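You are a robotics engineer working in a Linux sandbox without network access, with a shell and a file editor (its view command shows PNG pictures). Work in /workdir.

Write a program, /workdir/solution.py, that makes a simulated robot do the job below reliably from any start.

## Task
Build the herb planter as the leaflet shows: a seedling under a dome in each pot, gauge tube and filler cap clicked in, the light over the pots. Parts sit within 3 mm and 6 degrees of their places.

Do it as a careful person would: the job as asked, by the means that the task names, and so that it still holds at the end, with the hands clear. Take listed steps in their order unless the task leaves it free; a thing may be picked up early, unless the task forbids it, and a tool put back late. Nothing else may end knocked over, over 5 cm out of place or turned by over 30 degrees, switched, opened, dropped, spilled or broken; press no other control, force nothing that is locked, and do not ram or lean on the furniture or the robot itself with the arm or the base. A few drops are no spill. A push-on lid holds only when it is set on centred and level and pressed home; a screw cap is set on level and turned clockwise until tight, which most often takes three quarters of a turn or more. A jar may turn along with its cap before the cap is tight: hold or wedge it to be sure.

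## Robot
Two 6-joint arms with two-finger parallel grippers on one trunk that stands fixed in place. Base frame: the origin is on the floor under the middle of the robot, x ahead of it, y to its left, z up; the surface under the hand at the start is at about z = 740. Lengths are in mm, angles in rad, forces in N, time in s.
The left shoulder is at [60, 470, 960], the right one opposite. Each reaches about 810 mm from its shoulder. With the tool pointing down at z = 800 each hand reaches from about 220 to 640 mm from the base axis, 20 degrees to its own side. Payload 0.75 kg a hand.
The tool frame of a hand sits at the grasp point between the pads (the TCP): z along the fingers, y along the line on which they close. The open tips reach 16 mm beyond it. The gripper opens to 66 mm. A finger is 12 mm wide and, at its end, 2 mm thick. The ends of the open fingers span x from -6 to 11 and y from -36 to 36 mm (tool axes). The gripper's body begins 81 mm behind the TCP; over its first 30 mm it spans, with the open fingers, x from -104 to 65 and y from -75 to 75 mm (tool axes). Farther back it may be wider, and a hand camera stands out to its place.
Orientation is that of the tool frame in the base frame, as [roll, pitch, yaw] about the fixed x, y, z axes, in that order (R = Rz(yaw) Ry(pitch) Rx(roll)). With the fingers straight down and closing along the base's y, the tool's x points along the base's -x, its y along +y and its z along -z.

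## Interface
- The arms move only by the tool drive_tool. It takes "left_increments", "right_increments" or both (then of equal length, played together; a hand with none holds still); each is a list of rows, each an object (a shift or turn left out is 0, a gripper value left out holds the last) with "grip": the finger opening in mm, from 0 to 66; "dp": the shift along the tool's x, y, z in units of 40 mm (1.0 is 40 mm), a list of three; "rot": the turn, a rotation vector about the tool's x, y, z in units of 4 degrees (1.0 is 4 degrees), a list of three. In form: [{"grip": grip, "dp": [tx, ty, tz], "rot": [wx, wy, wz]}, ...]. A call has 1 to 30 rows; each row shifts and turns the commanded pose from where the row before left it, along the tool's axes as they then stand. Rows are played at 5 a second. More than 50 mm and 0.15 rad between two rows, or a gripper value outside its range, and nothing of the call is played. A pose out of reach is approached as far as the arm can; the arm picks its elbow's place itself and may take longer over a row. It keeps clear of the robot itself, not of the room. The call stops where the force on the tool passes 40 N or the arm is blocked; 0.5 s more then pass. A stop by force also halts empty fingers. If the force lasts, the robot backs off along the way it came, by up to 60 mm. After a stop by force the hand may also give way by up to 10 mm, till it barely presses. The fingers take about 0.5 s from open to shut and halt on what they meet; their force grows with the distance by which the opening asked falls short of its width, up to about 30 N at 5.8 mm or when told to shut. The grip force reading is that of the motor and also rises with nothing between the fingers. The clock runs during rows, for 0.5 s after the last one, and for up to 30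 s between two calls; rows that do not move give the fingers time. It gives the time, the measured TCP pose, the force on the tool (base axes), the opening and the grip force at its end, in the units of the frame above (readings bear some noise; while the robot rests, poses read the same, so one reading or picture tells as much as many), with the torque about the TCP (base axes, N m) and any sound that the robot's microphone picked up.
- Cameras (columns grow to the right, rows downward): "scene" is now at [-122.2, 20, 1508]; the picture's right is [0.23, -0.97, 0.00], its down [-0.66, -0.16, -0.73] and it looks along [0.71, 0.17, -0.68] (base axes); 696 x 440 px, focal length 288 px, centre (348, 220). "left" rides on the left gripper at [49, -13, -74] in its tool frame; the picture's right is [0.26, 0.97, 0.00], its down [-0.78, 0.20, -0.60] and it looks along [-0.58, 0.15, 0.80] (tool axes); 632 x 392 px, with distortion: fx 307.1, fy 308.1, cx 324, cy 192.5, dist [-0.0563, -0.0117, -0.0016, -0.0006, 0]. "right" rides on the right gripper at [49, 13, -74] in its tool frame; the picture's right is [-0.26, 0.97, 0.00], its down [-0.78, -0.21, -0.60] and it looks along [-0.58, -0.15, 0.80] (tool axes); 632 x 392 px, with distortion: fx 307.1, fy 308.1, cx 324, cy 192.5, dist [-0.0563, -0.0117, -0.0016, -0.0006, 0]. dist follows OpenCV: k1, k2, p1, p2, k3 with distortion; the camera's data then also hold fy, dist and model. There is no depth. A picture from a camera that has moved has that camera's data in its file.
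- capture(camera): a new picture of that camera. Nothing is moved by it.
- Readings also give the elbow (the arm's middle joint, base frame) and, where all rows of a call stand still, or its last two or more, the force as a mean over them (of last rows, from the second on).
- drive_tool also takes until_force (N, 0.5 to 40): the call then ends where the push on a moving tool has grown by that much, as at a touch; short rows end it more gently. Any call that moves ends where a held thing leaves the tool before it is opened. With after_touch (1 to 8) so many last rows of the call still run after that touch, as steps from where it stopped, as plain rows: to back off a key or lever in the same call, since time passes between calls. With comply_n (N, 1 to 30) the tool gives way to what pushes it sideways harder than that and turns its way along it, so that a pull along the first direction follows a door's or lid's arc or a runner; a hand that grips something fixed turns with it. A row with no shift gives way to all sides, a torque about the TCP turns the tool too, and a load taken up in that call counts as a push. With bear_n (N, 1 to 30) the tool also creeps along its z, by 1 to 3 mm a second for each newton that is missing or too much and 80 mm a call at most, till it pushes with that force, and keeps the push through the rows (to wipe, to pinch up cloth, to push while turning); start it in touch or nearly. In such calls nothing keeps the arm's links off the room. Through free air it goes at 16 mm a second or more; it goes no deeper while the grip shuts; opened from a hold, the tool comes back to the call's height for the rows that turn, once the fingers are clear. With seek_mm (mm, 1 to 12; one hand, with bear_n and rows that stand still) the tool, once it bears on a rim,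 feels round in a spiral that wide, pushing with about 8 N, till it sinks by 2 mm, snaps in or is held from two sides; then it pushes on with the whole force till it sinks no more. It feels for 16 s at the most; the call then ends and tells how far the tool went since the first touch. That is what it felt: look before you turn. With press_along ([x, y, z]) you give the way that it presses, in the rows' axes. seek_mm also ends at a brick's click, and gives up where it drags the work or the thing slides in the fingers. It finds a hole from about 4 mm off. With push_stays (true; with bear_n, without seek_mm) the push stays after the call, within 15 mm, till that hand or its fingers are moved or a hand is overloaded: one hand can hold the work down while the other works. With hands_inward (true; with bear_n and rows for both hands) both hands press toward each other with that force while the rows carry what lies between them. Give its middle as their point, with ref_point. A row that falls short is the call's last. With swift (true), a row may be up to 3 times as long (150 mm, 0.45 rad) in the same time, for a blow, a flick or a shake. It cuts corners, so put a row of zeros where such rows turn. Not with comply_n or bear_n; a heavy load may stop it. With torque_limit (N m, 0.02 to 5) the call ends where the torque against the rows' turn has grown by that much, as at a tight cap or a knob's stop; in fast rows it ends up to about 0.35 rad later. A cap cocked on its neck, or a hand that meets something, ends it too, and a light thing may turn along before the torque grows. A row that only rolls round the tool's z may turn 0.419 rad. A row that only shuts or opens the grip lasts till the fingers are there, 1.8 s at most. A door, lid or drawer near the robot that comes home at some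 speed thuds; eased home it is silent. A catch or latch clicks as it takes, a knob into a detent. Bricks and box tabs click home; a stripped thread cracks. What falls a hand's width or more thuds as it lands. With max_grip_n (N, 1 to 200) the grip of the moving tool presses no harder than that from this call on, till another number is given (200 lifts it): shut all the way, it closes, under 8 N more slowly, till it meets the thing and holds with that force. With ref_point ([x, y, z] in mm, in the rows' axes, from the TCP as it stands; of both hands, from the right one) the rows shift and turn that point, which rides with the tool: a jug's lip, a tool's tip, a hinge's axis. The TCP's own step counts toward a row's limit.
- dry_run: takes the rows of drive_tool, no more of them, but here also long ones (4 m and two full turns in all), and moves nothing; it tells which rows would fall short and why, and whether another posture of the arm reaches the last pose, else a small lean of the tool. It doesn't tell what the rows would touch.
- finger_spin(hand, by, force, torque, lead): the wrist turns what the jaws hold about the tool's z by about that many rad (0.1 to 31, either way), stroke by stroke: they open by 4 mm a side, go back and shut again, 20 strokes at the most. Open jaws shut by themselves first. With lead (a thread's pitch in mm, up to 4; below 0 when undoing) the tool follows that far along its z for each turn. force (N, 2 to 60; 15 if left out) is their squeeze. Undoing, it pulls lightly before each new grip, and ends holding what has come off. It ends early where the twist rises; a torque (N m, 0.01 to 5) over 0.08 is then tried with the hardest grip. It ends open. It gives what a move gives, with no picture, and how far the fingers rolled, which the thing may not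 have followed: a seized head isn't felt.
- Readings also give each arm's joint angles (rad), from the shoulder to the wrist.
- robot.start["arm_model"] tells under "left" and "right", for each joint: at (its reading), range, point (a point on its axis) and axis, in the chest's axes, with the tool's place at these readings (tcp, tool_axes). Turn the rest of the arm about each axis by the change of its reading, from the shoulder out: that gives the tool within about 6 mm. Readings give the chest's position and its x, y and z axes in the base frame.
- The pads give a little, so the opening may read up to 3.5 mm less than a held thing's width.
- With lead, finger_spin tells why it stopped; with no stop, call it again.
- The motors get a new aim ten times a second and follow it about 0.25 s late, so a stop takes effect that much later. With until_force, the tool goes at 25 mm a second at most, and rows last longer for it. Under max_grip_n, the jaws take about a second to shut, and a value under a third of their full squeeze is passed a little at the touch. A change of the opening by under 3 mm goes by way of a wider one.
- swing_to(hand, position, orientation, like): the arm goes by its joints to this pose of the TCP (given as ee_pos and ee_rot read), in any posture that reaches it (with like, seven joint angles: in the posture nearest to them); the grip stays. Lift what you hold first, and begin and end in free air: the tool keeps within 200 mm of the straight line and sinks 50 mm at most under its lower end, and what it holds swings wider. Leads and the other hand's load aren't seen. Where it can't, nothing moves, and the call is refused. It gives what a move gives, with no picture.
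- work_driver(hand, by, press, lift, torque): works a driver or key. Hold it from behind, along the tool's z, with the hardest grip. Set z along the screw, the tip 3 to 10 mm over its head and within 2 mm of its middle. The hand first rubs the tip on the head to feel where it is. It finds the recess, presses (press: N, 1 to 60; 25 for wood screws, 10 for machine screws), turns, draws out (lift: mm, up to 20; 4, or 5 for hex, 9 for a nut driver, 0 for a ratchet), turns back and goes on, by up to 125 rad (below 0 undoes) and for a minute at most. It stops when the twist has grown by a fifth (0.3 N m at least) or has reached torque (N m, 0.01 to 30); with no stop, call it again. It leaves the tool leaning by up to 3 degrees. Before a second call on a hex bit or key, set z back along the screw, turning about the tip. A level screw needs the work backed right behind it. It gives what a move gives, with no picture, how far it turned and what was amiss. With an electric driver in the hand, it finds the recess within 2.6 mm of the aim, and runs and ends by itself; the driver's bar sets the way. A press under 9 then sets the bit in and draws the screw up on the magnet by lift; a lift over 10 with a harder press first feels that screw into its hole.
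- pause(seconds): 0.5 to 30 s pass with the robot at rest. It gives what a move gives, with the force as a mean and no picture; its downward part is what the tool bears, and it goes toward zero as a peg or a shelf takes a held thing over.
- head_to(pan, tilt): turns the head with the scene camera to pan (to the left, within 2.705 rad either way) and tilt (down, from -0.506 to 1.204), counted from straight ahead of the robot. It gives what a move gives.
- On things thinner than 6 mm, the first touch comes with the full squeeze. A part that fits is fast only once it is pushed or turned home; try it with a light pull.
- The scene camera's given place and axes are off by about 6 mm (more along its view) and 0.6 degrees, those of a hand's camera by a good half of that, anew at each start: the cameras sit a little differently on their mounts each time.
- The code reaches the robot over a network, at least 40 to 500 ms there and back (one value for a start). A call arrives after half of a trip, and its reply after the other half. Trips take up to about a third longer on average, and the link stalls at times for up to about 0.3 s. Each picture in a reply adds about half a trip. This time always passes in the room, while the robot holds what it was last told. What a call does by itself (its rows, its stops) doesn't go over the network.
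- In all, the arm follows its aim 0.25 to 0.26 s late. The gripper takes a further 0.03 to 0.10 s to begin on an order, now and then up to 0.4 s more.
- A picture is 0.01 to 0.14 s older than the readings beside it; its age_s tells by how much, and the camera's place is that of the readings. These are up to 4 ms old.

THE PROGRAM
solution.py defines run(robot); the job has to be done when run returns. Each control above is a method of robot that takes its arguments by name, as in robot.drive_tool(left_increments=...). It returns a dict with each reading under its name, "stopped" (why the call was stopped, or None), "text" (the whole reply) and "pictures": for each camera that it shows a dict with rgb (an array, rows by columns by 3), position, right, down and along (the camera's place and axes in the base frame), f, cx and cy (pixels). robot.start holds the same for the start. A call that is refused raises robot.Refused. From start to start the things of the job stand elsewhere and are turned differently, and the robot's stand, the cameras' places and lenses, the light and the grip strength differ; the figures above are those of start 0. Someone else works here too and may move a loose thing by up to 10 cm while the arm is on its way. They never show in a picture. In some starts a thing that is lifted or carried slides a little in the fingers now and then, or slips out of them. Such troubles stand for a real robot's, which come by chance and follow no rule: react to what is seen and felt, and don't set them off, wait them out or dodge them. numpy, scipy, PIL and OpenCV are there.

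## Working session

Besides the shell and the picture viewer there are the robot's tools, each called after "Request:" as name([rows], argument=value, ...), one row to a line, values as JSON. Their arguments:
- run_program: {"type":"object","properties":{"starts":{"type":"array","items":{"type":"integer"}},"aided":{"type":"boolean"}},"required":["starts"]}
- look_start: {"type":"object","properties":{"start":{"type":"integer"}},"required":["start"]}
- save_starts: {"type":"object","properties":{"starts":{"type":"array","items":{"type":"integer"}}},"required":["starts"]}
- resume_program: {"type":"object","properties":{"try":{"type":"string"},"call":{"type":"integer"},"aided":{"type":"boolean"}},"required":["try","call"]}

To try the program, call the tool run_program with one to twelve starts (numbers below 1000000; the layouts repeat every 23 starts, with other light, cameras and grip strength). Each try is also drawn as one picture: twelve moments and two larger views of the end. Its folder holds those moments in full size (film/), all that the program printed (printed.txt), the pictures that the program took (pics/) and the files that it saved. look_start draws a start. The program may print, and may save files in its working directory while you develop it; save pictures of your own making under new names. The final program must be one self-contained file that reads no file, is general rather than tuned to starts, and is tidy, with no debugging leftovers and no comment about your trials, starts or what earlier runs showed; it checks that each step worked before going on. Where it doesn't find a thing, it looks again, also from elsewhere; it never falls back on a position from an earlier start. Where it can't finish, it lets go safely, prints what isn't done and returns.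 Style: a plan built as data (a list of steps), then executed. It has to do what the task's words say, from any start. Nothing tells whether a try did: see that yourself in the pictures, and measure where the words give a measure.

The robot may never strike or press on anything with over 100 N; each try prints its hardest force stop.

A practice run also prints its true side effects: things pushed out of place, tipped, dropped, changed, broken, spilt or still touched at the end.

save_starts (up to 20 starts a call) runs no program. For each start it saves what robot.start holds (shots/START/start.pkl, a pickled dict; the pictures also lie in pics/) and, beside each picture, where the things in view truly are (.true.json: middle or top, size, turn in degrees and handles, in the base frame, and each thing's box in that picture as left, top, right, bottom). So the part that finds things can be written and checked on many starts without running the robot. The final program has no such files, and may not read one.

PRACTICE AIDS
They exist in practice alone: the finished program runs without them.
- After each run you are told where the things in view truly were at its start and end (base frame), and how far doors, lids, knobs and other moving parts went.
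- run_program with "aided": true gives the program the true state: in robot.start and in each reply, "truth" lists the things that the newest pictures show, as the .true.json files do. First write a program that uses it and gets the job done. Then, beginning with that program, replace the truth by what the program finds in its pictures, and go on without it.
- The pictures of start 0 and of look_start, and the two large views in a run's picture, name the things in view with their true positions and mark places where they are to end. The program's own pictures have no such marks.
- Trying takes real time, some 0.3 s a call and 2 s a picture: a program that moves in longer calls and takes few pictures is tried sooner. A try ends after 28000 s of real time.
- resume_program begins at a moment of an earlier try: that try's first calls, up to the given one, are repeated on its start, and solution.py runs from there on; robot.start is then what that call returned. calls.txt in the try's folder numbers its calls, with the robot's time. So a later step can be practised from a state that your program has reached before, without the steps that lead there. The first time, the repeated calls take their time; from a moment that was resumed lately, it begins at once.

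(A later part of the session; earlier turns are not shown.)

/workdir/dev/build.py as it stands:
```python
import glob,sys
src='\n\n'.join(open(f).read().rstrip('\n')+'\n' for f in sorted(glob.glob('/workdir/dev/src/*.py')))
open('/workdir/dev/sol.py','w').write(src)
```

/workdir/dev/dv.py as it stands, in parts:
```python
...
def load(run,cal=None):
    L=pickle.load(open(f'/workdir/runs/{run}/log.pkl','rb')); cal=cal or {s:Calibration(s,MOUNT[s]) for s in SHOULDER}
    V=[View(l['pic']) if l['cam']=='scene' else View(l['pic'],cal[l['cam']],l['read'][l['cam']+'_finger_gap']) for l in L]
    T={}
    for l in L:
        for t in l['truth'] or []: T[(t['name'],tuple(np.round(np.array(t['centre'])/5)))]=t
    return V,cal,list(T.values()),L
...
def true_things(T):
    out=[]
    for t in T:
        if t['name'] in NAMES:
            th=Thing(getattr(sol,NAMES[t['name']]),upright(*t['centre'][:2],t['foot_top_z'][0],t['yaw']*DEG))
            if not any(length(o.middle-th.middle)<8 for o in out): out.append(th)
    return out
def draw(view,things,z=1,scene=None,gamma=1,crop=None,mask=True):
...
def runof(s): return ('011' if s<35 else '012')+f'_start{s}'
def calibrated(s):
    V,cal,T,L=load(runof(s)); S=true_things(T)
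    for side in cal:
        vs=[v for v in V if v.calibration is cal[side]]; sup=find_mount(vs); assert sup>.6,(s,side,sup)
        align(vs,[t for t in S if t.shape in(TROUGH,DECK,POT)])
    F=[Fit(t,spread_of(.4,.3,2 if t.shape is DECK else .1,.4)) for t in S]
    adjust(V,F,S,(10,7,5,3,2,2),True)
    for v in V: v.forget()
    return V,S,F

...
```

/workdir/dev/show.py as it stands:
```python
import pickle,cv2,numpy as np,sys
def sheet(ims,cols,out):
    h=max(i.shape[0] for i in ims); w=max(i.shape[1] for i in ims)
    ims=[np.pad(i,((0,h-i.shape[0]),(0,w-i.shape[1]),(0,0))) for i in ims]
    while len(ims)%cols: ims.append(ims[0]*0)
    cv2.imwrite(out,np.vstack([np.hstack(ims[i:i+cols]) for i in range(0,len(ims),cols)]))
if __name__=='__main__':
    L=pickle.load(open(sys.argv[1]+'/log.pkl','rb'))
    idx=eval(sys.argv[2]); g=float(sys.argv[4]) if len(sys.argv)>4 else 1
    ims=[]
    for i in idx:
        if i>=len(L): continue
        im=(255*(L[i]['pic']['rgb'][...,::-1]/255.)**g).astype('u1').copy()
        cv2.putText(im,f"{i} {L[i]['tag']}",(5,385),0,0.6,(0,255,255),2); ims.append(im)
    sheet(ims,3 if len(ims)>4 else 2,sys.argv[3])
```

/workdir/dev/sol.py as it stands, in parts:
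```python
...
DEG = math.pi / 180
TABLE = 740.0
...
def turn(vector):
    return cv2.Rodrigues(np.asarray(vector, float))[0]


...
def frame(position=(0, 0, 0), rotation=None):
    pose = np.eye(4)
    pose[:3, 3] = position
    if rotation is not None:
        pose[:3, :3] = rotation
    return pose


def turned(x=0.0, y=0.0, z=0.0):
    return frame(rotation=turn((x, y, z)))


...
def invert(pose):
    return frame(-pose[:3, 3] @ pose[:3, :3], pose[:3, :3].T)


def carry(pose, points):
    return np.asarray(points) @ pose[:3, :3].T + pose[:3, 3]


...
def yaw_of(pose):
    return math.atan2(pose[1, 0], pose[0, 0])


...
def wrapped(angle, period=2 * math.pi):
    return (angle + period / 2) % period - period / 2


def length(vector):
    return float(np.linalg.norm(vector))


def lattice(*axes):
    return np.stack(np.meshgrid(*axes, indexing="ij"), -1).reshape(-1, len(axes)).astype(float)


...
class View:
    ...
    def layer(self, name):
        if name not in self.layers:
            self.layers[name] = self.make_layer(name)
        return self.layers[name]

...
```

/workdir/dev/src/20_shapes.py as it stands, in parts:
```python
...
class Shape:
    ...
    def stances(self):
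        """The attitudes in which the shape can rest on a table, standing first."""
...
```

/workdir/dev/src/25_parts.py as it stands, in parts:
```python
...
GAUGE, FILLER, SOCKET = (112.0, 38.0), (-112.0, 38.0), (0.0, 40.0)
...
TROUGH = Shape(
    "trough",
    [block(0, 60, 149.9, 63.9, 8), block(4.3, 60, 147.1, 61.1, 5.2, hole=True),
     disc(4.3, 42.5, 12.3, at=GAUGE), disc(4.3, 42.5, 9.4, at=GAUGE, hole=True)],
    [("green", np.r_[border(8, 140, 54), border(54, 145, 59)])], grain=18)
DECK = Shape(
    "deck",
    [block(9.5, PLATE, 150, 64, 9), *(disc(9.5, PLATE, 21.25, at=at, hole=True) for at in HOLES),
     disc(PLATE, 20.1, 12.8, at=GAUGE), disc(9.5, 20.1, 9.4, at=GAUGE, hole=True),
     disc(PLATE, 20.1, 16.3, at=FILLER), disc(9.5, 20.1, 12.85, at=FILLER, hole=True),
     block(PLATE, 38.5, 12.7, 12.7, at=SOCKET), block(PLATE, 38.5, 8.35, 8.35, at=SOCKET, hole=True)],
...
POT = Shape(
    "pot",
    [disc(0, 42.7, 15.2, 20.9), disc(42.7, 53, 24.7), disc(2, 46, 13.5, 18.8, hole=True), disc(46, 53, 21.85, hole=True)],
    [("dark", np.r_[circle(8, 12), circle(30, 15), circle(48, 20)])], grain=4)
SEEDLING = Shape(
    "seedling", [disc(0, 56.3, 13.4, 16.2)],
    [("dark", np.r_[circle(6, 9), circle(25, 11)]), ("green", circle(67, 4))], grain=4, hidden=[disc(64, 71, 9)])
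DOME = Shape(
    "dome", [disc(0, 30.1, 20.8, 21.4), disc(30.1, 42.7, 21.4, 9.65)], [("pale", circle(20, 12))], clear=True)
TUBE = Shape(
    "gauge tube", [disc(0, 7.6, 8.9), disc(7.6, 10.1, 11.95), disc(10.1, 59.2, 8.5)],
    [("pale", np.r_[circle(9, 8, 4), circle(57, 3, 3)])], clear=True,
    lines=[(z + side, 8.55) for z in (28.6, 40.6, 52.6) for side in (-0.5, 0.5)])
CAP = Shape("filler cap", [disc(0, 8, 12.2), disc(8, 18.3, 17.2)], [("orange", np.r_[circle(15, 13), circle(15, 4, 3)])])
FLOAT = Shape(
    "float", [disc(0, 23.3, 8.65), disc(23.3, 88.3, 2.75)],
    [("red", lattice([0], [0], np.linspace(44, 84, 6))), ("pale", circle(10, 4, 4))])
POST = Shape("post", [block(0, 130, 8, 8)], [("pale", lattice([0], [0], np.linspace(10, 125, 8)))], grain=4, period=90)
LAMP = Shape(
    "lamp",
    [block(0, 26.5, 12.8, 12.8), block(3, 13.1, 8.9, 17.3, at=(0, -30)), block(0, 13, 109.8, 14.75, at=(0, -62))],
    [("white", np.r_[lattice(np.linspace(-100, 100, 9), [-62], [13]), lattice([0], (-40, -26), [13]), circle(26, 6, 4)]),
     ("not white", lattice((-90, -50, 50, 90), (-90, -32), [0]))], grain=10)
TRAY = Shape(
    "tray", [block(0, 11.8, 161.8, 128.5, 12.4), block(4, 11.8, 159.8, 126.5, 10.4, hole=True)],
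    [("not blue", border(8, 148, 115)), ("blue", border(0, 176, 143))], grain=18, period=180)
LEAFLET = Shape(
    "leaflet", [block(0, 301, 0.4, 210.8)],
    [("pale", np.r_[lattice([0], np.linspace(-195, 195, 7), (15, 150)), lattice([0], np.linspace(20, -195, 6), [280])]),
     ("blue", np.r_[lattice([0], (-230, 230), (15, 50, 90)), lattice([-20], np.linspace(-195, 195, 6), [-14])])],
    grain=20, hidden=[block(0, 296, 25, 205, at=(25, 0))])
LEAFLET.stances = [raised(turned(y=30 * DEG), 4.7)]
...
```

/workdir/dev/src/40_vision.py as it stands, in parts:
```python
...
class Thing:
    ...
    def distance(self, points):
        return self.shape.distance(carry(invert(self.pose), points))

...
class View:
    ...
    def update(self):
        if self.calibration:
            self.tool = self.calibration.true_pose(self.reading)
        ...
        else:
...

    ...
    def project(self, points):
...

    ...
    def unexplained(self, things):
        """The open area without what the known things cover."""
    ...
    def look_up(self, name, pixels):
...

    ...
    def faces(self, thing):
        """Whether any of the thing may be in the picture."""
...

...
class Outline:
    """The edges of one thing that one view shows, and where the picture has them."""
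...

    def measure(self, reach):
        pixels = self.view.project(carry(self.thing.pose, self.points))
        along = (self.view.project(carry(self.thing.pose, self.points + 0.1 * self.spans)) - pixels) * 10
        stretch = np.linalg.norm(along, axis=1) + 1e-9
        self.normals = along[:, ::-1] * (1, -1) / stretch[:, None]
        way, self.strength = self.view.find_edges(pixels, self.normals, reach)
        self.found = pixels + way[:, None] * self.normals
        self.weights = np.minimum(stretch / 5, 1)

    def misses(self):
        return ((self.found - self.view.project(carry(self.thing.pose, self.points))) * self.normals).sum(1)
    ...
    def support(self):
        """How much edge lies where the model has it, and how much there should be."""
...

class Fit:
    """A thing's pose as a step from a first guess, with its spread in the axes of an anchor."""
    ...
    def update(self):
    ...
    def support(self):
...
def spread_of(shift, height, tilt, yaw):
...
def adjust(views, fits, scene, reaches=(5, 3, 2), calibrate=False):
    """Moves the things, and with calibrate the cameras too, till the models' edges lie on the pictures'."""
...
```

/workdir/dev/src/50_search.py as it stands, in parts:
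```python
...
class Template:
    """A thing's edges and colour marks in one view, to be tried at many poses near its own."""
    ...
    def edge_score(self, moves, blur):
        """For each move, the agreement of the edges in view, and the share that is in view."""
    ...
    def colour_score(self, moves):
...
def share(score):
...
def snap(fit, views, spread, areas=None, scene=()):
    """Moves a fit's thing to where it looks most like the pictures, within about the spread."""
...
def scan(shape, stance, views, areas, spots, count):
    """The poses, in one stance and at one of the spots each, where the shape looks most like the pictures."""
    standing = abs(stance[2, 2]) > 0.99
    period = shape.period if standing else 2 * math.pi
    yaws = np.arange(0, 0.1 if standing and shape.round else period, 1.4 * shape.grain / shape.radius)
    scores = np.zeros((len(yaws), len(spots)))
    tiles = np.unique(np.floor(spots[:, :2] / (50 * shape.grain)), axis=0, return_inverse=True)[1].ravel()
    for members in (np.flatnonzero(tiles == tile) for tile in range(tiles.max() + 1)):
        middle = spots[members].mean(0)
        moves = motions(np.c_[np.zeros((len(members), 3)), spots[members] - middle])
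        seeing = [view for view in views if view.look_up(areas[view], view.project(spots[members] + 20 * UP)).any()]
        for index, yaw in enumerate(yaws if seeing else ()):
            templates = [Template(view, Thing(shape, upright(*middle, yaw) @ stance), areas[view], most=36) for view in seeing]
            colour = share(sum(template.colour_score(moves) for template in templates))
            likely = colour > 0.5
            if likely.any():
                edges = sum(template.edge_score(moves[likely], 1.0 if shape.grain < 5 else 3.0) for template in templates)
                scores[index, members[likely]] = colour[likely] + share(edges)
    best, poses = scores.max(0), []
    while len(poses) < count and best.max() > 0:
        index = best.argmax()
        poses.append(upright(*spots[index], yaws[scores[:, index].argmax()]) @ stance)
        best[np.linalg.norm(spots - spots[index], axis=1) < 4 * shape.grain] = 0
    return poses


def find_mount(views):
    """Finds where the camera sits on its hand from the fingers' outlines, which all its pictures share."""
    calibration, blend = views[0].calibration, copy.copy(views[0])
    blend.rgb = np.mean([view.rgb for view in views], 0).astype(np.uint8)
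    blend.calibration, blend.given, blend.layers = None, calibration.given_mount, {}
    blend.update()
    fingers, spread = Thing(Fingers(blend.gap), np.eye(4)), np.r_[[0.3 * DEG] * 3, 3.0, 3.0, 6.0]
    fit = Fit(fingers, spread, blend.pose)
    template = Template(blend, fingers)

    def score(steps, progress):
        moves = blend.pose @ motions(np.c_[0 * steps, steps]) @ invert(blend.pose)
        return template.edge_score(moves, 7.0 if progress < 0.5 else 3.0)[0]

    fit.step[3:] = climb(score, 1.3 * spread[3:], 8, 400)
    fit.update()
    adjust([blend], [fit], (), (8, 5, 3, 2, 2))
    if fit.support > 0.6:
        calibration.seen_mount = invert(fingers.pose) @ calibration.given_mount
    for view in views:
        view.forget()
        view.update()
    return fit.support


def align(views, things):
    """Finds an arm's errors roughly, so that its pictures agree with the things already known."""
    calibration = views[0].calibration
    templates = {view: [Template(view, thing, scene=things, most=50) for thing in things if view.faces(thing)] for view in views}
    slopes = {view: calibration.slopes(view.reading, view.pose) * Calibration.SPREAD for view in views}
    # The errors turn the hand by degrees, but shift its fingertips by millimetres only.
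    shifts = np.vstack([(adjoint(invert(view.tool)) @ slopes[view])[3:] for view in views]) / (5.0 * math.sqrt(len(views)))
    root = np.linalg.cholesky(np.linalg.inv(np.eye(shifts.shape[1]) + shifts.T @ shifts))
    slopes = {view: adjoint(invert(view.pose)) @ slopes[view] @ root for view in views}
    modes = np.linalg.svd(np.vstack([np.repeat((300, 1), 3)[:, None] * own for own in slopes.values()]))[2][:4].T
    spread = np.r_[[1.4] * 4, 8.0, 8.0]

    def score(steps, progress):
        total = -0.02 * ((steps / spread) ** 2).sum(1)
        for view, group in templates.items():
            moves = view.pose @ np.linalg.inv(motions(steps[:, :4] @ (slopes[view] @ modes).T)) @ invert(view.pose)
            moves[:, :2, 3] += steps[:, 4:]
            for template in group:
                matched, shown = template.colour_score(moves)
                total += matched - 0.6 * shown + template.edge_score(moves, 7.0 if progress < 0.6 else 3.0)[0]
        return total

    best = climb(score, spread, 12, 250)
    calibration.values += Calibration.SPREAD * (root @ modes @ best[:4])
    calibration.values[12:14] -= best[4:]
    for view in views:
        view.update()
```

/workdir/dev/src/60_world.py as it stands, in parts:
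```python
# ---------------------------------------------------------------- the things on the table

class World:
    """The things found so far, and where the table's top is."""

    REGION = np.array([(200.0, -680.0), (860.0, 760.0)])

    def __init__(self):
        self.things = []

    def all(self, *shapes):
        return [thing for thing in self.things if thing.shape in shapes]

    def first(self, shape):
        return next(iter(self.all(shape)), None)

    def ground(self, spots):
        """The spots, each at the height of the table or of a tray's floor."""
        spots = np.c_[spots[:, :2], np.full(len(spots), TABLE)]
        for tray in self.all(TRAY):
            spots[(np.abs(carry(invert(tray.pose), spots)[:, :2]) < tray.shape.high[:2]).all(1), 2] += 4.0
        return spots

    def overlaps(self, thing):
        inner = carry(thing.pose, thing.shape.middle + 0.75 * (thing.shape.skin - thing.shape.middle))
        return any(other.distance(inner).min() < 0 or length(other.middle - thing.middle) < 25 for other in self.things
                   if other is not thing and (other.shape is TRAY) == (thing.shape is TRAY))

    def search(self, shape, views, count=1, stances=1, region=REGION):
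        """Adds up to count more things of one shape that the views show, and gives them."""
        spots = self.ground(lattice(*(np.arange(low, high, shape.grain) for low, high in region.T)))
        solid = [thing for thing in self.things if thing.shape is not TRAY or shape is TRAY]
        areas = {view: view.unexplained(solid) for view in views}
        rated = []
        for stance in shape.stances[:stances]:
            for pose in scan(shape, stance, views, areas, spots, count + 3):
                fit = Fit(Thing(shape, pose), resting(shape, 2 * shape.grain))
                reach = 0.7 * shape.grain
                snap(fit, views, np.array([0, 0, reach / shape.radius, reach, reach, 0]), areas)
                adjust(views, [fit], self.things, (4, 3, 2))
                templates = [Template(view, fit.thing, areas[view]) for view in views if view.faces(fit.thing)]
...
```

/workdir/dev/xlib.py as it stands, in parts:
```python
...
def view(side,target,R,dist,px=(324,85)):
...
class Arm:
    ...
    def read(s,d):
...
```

View /tmp/a.png

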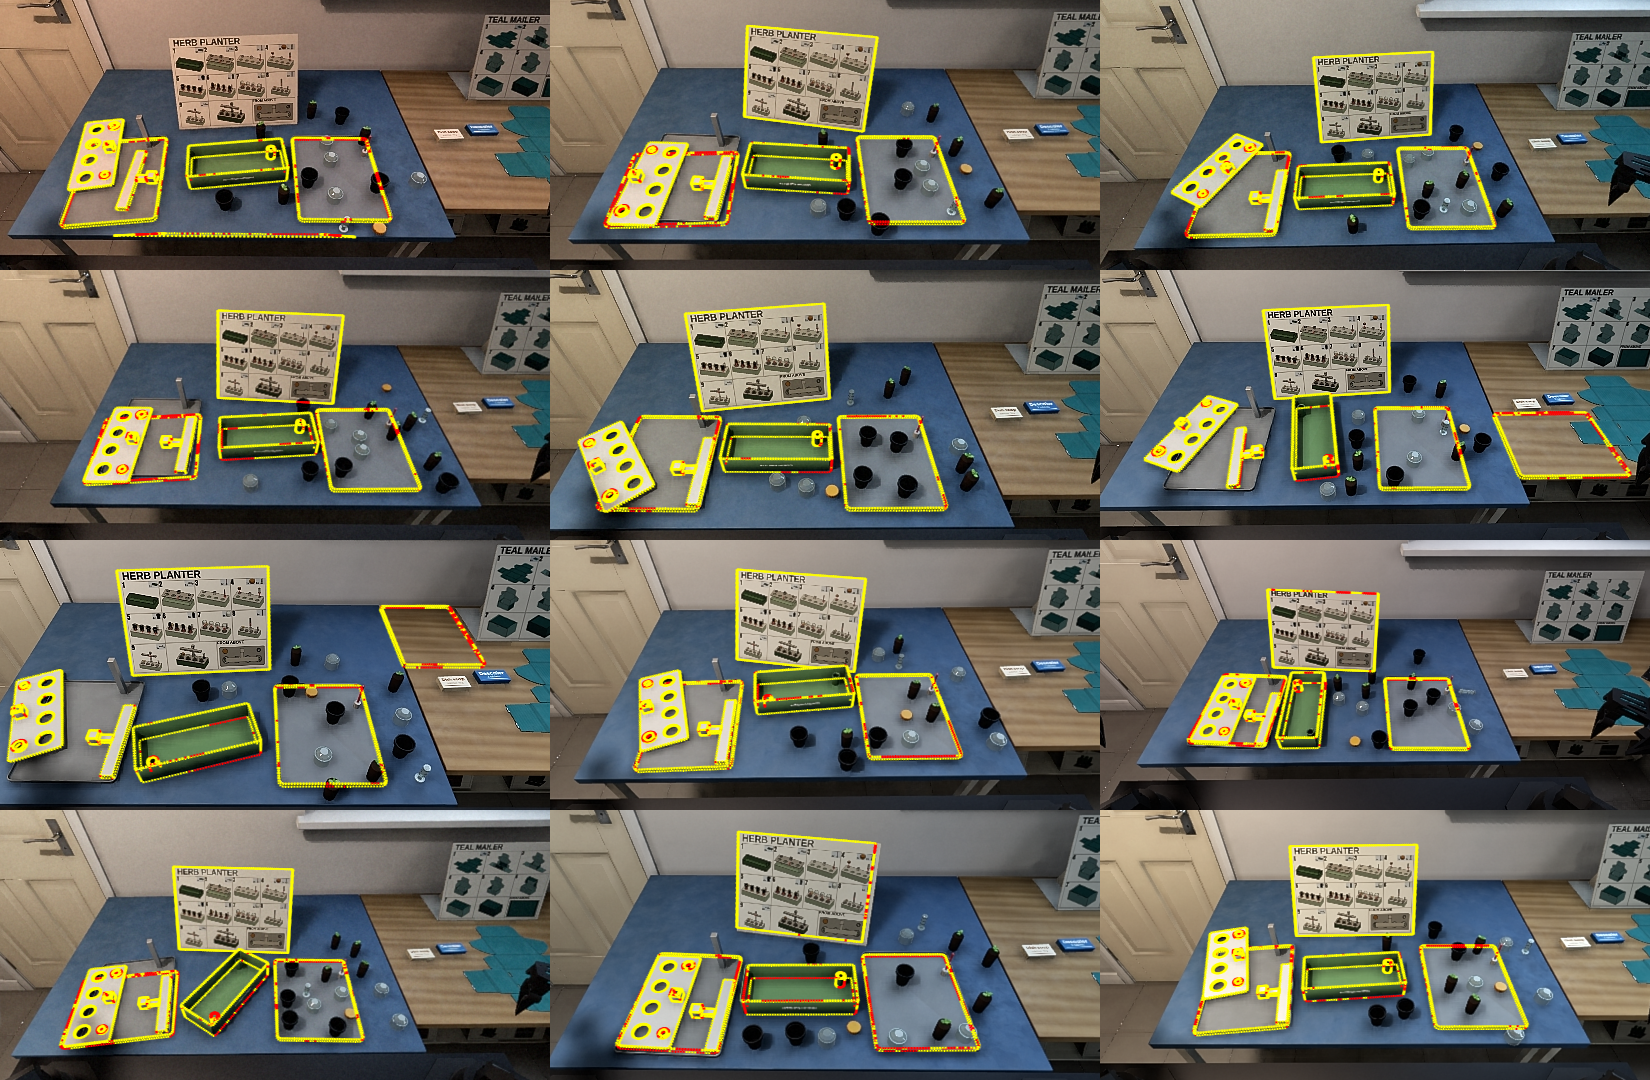

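```bash
cd /workdir/dev; python - <<'E'
s=open('src/25_parts.py').read()
s=s.replace('''    [("pale", np.r_[lattice([0], np.linspace(-195, 195, 7), (15, 150)), lattice([0], np.linspace(20, -195, 6), [280])]),''','''    [("not blue", lattice([0], np.linspace(-195, 195, 7), (15, 60))), ("not dark", lattice([0], np.linspace(0, -195, 6), [280])),''')
s=s.replace("grain=20, hidden=","grain=14, period=70, hidden=")
open('src/25_parts.py','w').write(s)
s=open('src/50_search.py').read()
s=s.replace("    yaws = np.arange(0, 0.1 if standing and shape.round else period, 1.4 * shape.grain / shape.radius)\n","    yaws = [0.0] if standing and shape.round else np.arange(-period / 2, period / 2, 1.4 * shape.grain / shape.radius)\n")
s=s.replace("period = shape.period if standing else 2 * math.pi","period = shape.period if stance is shape.stances[0] else 2 * math.pi")
s=s.replace("spread = np.r_[[1.4] * 4, 8.0, 8.0]","spread = np.r_[[1.4] * 4, 13.0, 10.0]")
s=s.replace("    calibration.values[12:14] -= best[4:]\n","")
s=s.replace('''    for view in views:
        view.update()
''','''    for view in views:
        view.update()
    return best[4:]
''') if False else s
a=s.rindex("    for view in views:\n        view.update()\n")
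s=s[:a]+"    for view in views:\n        view.update()\n    return best[4:]\n"
open('src/50_search.py','w').write(s)
open('src/60_world.py','w').write('''# ---------------------------------------------------------------- the things on the table

def resting(shape, shift):
    """How far a thing at rest may be from a guess at its pose."""
    height, tilt = (3.0, 2.0) if shape in (DECK, LAMP, LEAFLET) else (0.3, 0.1)
    return spread_of(shift, height, tilt, shift / shape.radius / DEG)


class World:
    """The things found so far, and the outline of the table's top."""

    def __init__(self):
        self.things, self.corners = [], None

    def all(self, *shapes):
        return [thing for thing in self.things if thing.shape in shapes]

    def first(self, shape):
        return next(iter(self.all(shape)), None)

    def find_table(self, view):
        xs, ys = np.arange(100, 1000, 4), np.arange(-1000, 1000, 4)
        spots = lattice(xs, ys, [TABLE])
        blue = ndimage.binary_opening(view.look_up("blue", view.project(spots)).reshape(len(xs), len(ys)) > 160, iterations=2)
        labels = ndimage.label(ndimage.binary_dilation(blue, iterations=3))[0] * blue
        top = spots[labels.ravel() == np.bincount(labels[blue]).argmax(), :2]
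        self.corners = cv2.boxPoints(cv2.minAreaRect(top.astype(np.float32))).astype(float)

    def inland(self, points):
        """How far the points lie inside the table's edge."""
        sides = np.roll(self.corners, -1, 0) - self.corners
        normals = sides[:, ::-1] * (-1, 1) / np.linalg.norm(sides, axis=1)[:, None]
        return (points[..., :2] @ normals.T - (self.corners * normals).sum(1)).min(-1)

    def ground(self, spots):
        """The spots, each at the height of the table or of a tray's floor."""
        spots = np.c_[spots[:, :2], np.full(len(spots), TABLE)]
        for tray in self.all(TRAY):
            spots[(np.abs(carry(invert(tray.pose), spots)[:, :2]) < TRAY.high[:2]).all(1), 2] = TABLE + 4
        return spots

    def spots(self, grain, margin=0.0, near=None, reach=math.inf):
        """A grid of spots on the table, perhaps only those within reach of a point."""
        spots = lattice(*(np.arange(low, high, grain) for low, high in zip(self.corners.min(0), self.corners.max(0))))
        spots = spots[self.inland(spots) > margin]
        return self.ground(spots if near is None else spots[np.linalg.norm(spots - near[:2], axis=1) < reach])

    def overlaps(self, thing):
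        inner = carry(thing.pose, thing.shape.middle + 0.75 * (thing.shape.skin - thing.shape.middle))
        return any(other.distance(inner).min() < 0 or length(other.middle - thing.middle) < 25 for other in self.things
                   if other is not thing and (other.shape is TRAY) == (thing.shape is TRAY))

    def search(self, shape, views, count=1, stances=1, near=None, reach=math.inf):
        """Adds up to count more things of one shape that the views show, and gives them."""
        spots = self.spots(shape.grain, 0.6 * (shape.high - shape.middle)[:2].min(), near, reach)
        solid = [thing for thing in self.things if thing.shape is not TRAY or shape is TRAY]
        areas = {view: view.unexplained(solid) for view in views}
        rated = []
        for stance in shape.stances[:stances]:
            for pose in scan(shape, stance, views, areas, spots, count + 4):
                fit = Fit(Thing(shape, pose), resting(shape, 2 * shape.grain))
                step = 0.7 * shape.grain
                snap(fit, views, np.array([0, 0, step / shape.radius, step, step, 0]), areas)
                adjust(views, [fit], self.things, (4, 3, 2))
                templates = [Template(view, fit.thing, areas[view]) for view in views if view.faces(fit.thing)]
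                rating = (share(sum(t.colour_score(np.eye(4)[None]) for t in templates))[0], share(sum(t.edge_score(np.eye(4)[None], 1.0) for t in templates))[0], fit.support, fit.seen)
                rated.append((rating, fit.thing))
        found = []
        self.rated = []
        for rating, thing in sorted(rated, key=lambda pair: -sum(pair[0][:2])):
            if not self.overlaps(thing):
                self.rated.append(rating)
                if len(found) < count:
                    found.append(thing)
                    self.things.append(thing)
        return found

    def refine(self, views, reaches, shift=3.0):
        """Fits the cameras and all things to each other."""
        fits = [Fit(thing, resting(thing.shape, shift)) for thing in self.things]
        adjust(views, fits, self.things, reaches, calibrate=True)
        return fits

    def turn_trough(self, views):
        """Settles at which end of the trough the float's well stands."""
        trough = self.first(TROUGH)
        poses, edges = (trough.pose, trough.pose @ turned(z=math.pi)), []
        for trough.pose in poses:
            outlines = [Outline(view, trough, self.things).near((*GAUGE, 42), 20) for view in views]
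            edges.append(sum(outline.measure(2).support()[0] for outline in outlines if len(outline.points)))
        trough.pose = poses[int(np.argmax(edges))]
        return edges

    def survey(self, overview, views):
        """Finds everything from the head's picture and the hands' pictures, calibrating the arms on the way."""
        self.find_table(overview)
        for shape in (TROUGH, LEAFLET, DECK, LAMP):
            self.search(shape, [overview])
        shifts = []
        for calibration in dict.fromkeys(view.calibration for view in views):
            own = [view for view in views if view.calibration is calibration]
            find_mount(own)
            shifts.append(align(own, self.things))
        move = frame((*np.mean(shifts, 0), 0))
        for thing in self.things:
            thing.pose = move @ thing.pose
        views = [overview, *views]
        overview.given = move @ overview.given
        overview.update()
        self.refine(views, (14, 10, 7, 5), 15.0)
        self.log = [np.array(shifts).round(), np.round(self.turn_trough(views))]
        self.refine(views, (5, 4, 3), 10.0)
        self.find_table(overview)
        for group in ({TRAY: 2}, {POT: 4, SEEDLING: 4}, {CAP: 1, FLOAT: 1, POST: 1, DOME: 4, TUBE: 1}):
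            for shape, count in group.items():
                self.search(shape, views, count)
                self.log.append(shape.name + " " + " | ".join("%.2f %.2f %.2f" % r[:3] for r in self.rated[count - 1:count + 1]))
            fits = self.refine(views, (4, 3, 2))
        return fits
''')
s=open('src/40_vision.py').read()
s=s.replace('''    def measure(self, reach):
''','''    def near(self, point, reach):
        close = np.linalg.norm(self.points - point, axis=1) < reach
        self.points, self.spans = self.points[close], self.spans[close]
        return self

    def measure(self, reach):
''')
s=s.replace('''        self.weights = np.minimum(stretch / 5, 1)
''','''        self.weights = np.minimum(stretch / 5, 1)
        return self
''')
open('src/40_vision.py','w').write(s)
s=open('dv.py').read()
s=s.replace("        align(vs,[t for t in S if t.shape in(TROUGH,DECK,POT)])","        cal[side].values[12:14]-=align(vs,[t for t in S if t.shape in(TROUGH,DECK,POT)]); [v.update() for v in vs]")
s+='''
def compare(found,S):
    """rigid 2D fit, then residuals"""
    pairs=[]
    for t in S:
        c=[f for f in found if f.shape is t.shape]
        if c: pairs.append((t,min(c,key=lambda f:length(f.pose[:2,3]-t.pose[:2,3]))))
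    A=np.array([t.pose[:2,3] for t,f in pairs]); B=np.array([f.pose[:2,3] for t,f in pairs]); ok=np.linalg.norm(A-B,axis=1)<25
    a,b=A[ok].mean(0),B[ok].mean(0); M=(B[ok]-b).T@(A[ok]-a); ang=np.arctan2(M[0,1]-M[1,0],M[0,0]+M[1,1]); R=turn((0,0,ang))[:2,:2]
    e=np.linalg.norm((B-b)@R.T+a-A,axis=1)
    yaws={t.shape.name:round(float(wrapped(yaw_of(f.pose)+ang-yaw_of(t.pose),t.shape.period)/DEG),1) for t,f in pairs if not t.shape.round}
    return f'shift {(b-a).round(1)} {ang/DEG:.2f} err {e.round(1)} {yaws}'
'''
open('dv.py','w').write(s)
E
cat > t20.py <<'E'
from dv import *
import resource
for s in eval(sys.argv[1]):
    V,cal,T,L=load(runof(s)); S=true_things(T); W=World(); t0=time.time()
    F=W.survey(V[0],V[1:])
    print(s,'%.0fs'%(time.time()-t0),resource.getrusage(0).ru_maxrss//1000,'MB',W.log[0].tolist(),W.log[1],' ;; '.join(W.log[2:]),'\n   ',compare(W.things,S),'\n    sup',np.array([f.support for f in F]),flush=True)
    cv2.imwrite(f'/tmp/sc{s}.png',draw(V[0],W.things,1)[60:330,90:640])
E
python t20.py "(23,25,38)" > /tmp/o0 & sleep 1; python t20.py "(24,42,39)" > /tmp/o1; wait; cat /tmp/o0 /tmp/o1
```

```text
23 36s 257 MB [[-19.0, -2.0], [-23.0, -6.0]] [167.  60.] tray 0.88 0.72 0.64 | 0.86 0.62 0.51 ;; pot 0.87 0.66 0.71 | 0.65 0.36 0.29 ;; seedling 0.94 0.70 0.93 ;; filler cap 0.63 0.79 0.83 ;; float 0.96 0.59 0.90 ;; post 0.77 0.61 0.91 | 0.96 0.13 0.32 ;; dome 0.99 0.42 0.80 | 0.99 0.21 0.32 ;; gauge tube 0.99 0.29 0.65 
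    shift [ 0.7 -0. ] -0.08 err [0.2 0.4 0.9 0.4 0.7 0.3 0.4 0.6 0.4 0.4 0.6 0.4 0.2 0.7 0.4 0.6] {'trough': -0.2, 'deck': -0.2, 'post': 0.2} 
    sup [0.77 1.   0.88 0.9  0.74 0.69 0.72 0.64 0.71 0.72 0.93 0.92 0.92 0.93 0.8  0.93 0.91 0.84 0.87 0.82 0.85 0.66]
25 38s 264 MB [[-1.0, -7.0], [-1.0, -3.0]] [181.  31.] tray 0.89 0.74 0.72 | 0.81 0.53 0.55 ;; pot 0.86 0.66 0.73 ;; seedling 0.97 0.70 0.90 ;; filler cap 0.94 0.83 0.91 ;; float 0.90 0.61 0.89 ;; post 0.98 0.61 0.92 | 0.89 0.41 0.67 ;; dome 0.98 0.57 0.89 ;; gauge tube 0.99 0.39 0.69 | 0.00 0.43 0.13 
    shift [-2.9  2.4] -0.20 err [0.6 0.5 0.2 0.6 0.7 0.4 0.7 0.5 0.3 0.1 0.7 0.3 0.1 0.1 0.3 0.1] {'trough': -0.5, 'deck': -0.2, 'post': -0.1} 
    sup [0.81 0.99 0.89 0.9  0.81 0.76 0.73 0.79 0.66 0.73 0.98 0.94 0.92 0.94 0.93 0.92 0.92 0.9  0.89 0.91 0.91 0.7 ]
38 40s 275 MB [[-5.0, 1.0], [6.0, -0.0]] [165.  34.] tray 0.89 0.71 0.70 | 0.87 0.61 0.50 ;; pot 0.92 0.65 0.71 ;; seedling 0.91 0.70 0.80 ;; filler cap 0.91 0.86 0.82 ;; float 0.95 0.56 0.84 ;; post 0.90 0.60 0.83 | 0.97 0.11 0.30 ;; dome 0.99 0.43 0.79 | 0.98 0.28 0.37 ;; gauge tube 0.98 0.30 0.64 
    shift [1.2 1.4] -0.24 err [0.8 0.6 0.3 1.1 0.5 0.8 0.7 0.2 0.1 0.2 0.4 0.4 0.4 0.2 0.2 1.1] {'trough': -0.5, 'deck': -0.3, 'post': -0.2} 
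    sup [0.79 1.   0.86 0.87 0.76 0.76 0.68 0.63 0.68 0.71 0.93 0.92 0.86 0.82 0.81 0.87 0.85 0.85 0.87 0.83 0.79 0.65]
24 32s 246 MB [[8.0, 3.0], [5.0, -2.0]] [192.  44.] tray 0.80 0.45 0.61 ;; pot 0.83 0.67 0.73 | 0.76 0.18 0.38 ;; seedling 0.95 0.64 0.88 ;; filler cap 0.98 0.87 0.88 ;; float 0.96 0.61 0.92 ;; post 0.96 0.14 0.36 | 0.95 0.15 0.40 ;; dome 0.98 0.43 0.81 | 0.97 0.21 0.36 ;; gauge tube 0.99 0.40 0.67 
    shift [ 3.7 -4.4] 0.52 err [  0.4 362.9   0.1   0.7   0.1   0.1   0.4   0.2   0.4   0.2   0.3   0.5   0.2   0.2   0.5 668.6] {'trough': -0.3, 'deck': -94.4, 'post': -16.2} 
    sup [0.84 0.99 0.4  0.5  0.8  0.78 0.79 0.77 0.74 0.74 0.95 0.97 0.94 0.92 0.87 0.95 0.37 0.92 0.91 0.92 0.82 0.69]
42 38s 262 MB [[-13.0, -11.0], [-6.0, -20.0]] [ 72. 120.] tray 0.85 0.77 0.70 | 0.80 0.43 0.66 ;; pot 0.87 0.64 0.75 ;; seedling 0.97 0.77 0.92 ;; filler cap 0.75 0.87 0.85 ;; float 0.94 0.60 0.93 ;; post 0.95 0.63 0.86 | 0.96 0.12 0.27 ;; dome 0.99 0.45 0.82 | 0.98 0.23 0.29 ;; gauge tube  
    shift [-2.4  3.2] -0.25 err [0.2 0.8 0.4 0.2 0.3 0.8 0.4 0.6 0.2 0.7 0.2 0.5 0.5 0.4 0.1 0.4] {'trough': 0.3, 'deck': 0.4, 'post': -0.4} 
    sup [0.81 1.   0.89 0.96 0.82 0.81 0.72 0.74 0.75 0.75 0.97 0.96 0.95 0.94 0.84 0.93 0.87 0.86 0.91 0.88 0.82]
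39 40s 265 MB [[-2.0, -11.0], [1.0, -16.0]] [ 60. 131.] tray 0.90 0.69 0.68 | 0.89 0.55 0.54 ;; pot 0.92 0.64 0.68 | 0.71 0.16 0.33 ;; seedling 0.85 0.66 0.79 | 0.51 0.35 0.20 ;; filler cap 0.92 0.81 0.89 ;; float 0.94 0.59 0.93 ;; post 0.95 0.59 0.83 | 0.83 0.40 0.67 ;; dome 0.99 0.46 0.82 ;; gauge tube 0.99 0.45 0.71 
    shift [-0.3 -1.1] -0.02 err [0.2 1.8 0.7 0.4 0.5 0.2 0.3 0.3 0.3 0.5 0.6 0.2 0.8 1.  0.2 0.1] {'trough': 0.4, 'deck': -0.3, 'post': 0.2} 
    sup [0.86 1.   0.82 0.9  0.77 0.79 0.72 0.73 0.67 0.71 0.96 0.92 0.93 0.9  0.87 0.95 0.82 0.91 0.87 0.88 0.81 0.72]
```

```bash
cd /workdir/dev; cat > t21.py <<'E'
from dv import *
ims=[]
for s in (24,27,33,39,45,31):
    V,cal,T,L=load(runof(s)); W=World(); v=V[0]; W.find_table(v); print(s,W.corners.round().tolist())
    im=v.rgb[...,::-1].copy(); cv2.polylines(im,[v.project(np.c_[W.corners,np.full(4,740)]).astype(int)],True,(0,255,255))
    ims+=[im[60:330,40:640],cv2.cvtColor(v.layer('blue'),cv2.COLOR_GRAY2BGR)[60:330,40:640]]
sheet(ims,4,'/tmp/a.png')
E
python t21.py
```

```text
24 [[252.0, -536.0], [996.0, -536.0], [996.0, 236.0], [252.0, 236.0]]
27 [[260.0, 616.0], [260.0, -572.0], [996.0, -572.0], [996.0, 616.0]]
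33 [[256.0, -620.0], [996.0, -620.0], [996.0, 572.0], [256.0, 572.0]]
39 [[216.0, -460.0], [996.0, -460.0], [996.0, 744.0], [216.0, 744.0]]
45 [[268.0, -628.0], [996.0, -628.0], [996.0, 556.0], [268.0, 556.0]]
31 [[272.0, -532.0], [996.0, -532.0], [996.0, 668.0], [272.0, 668.0]]
```

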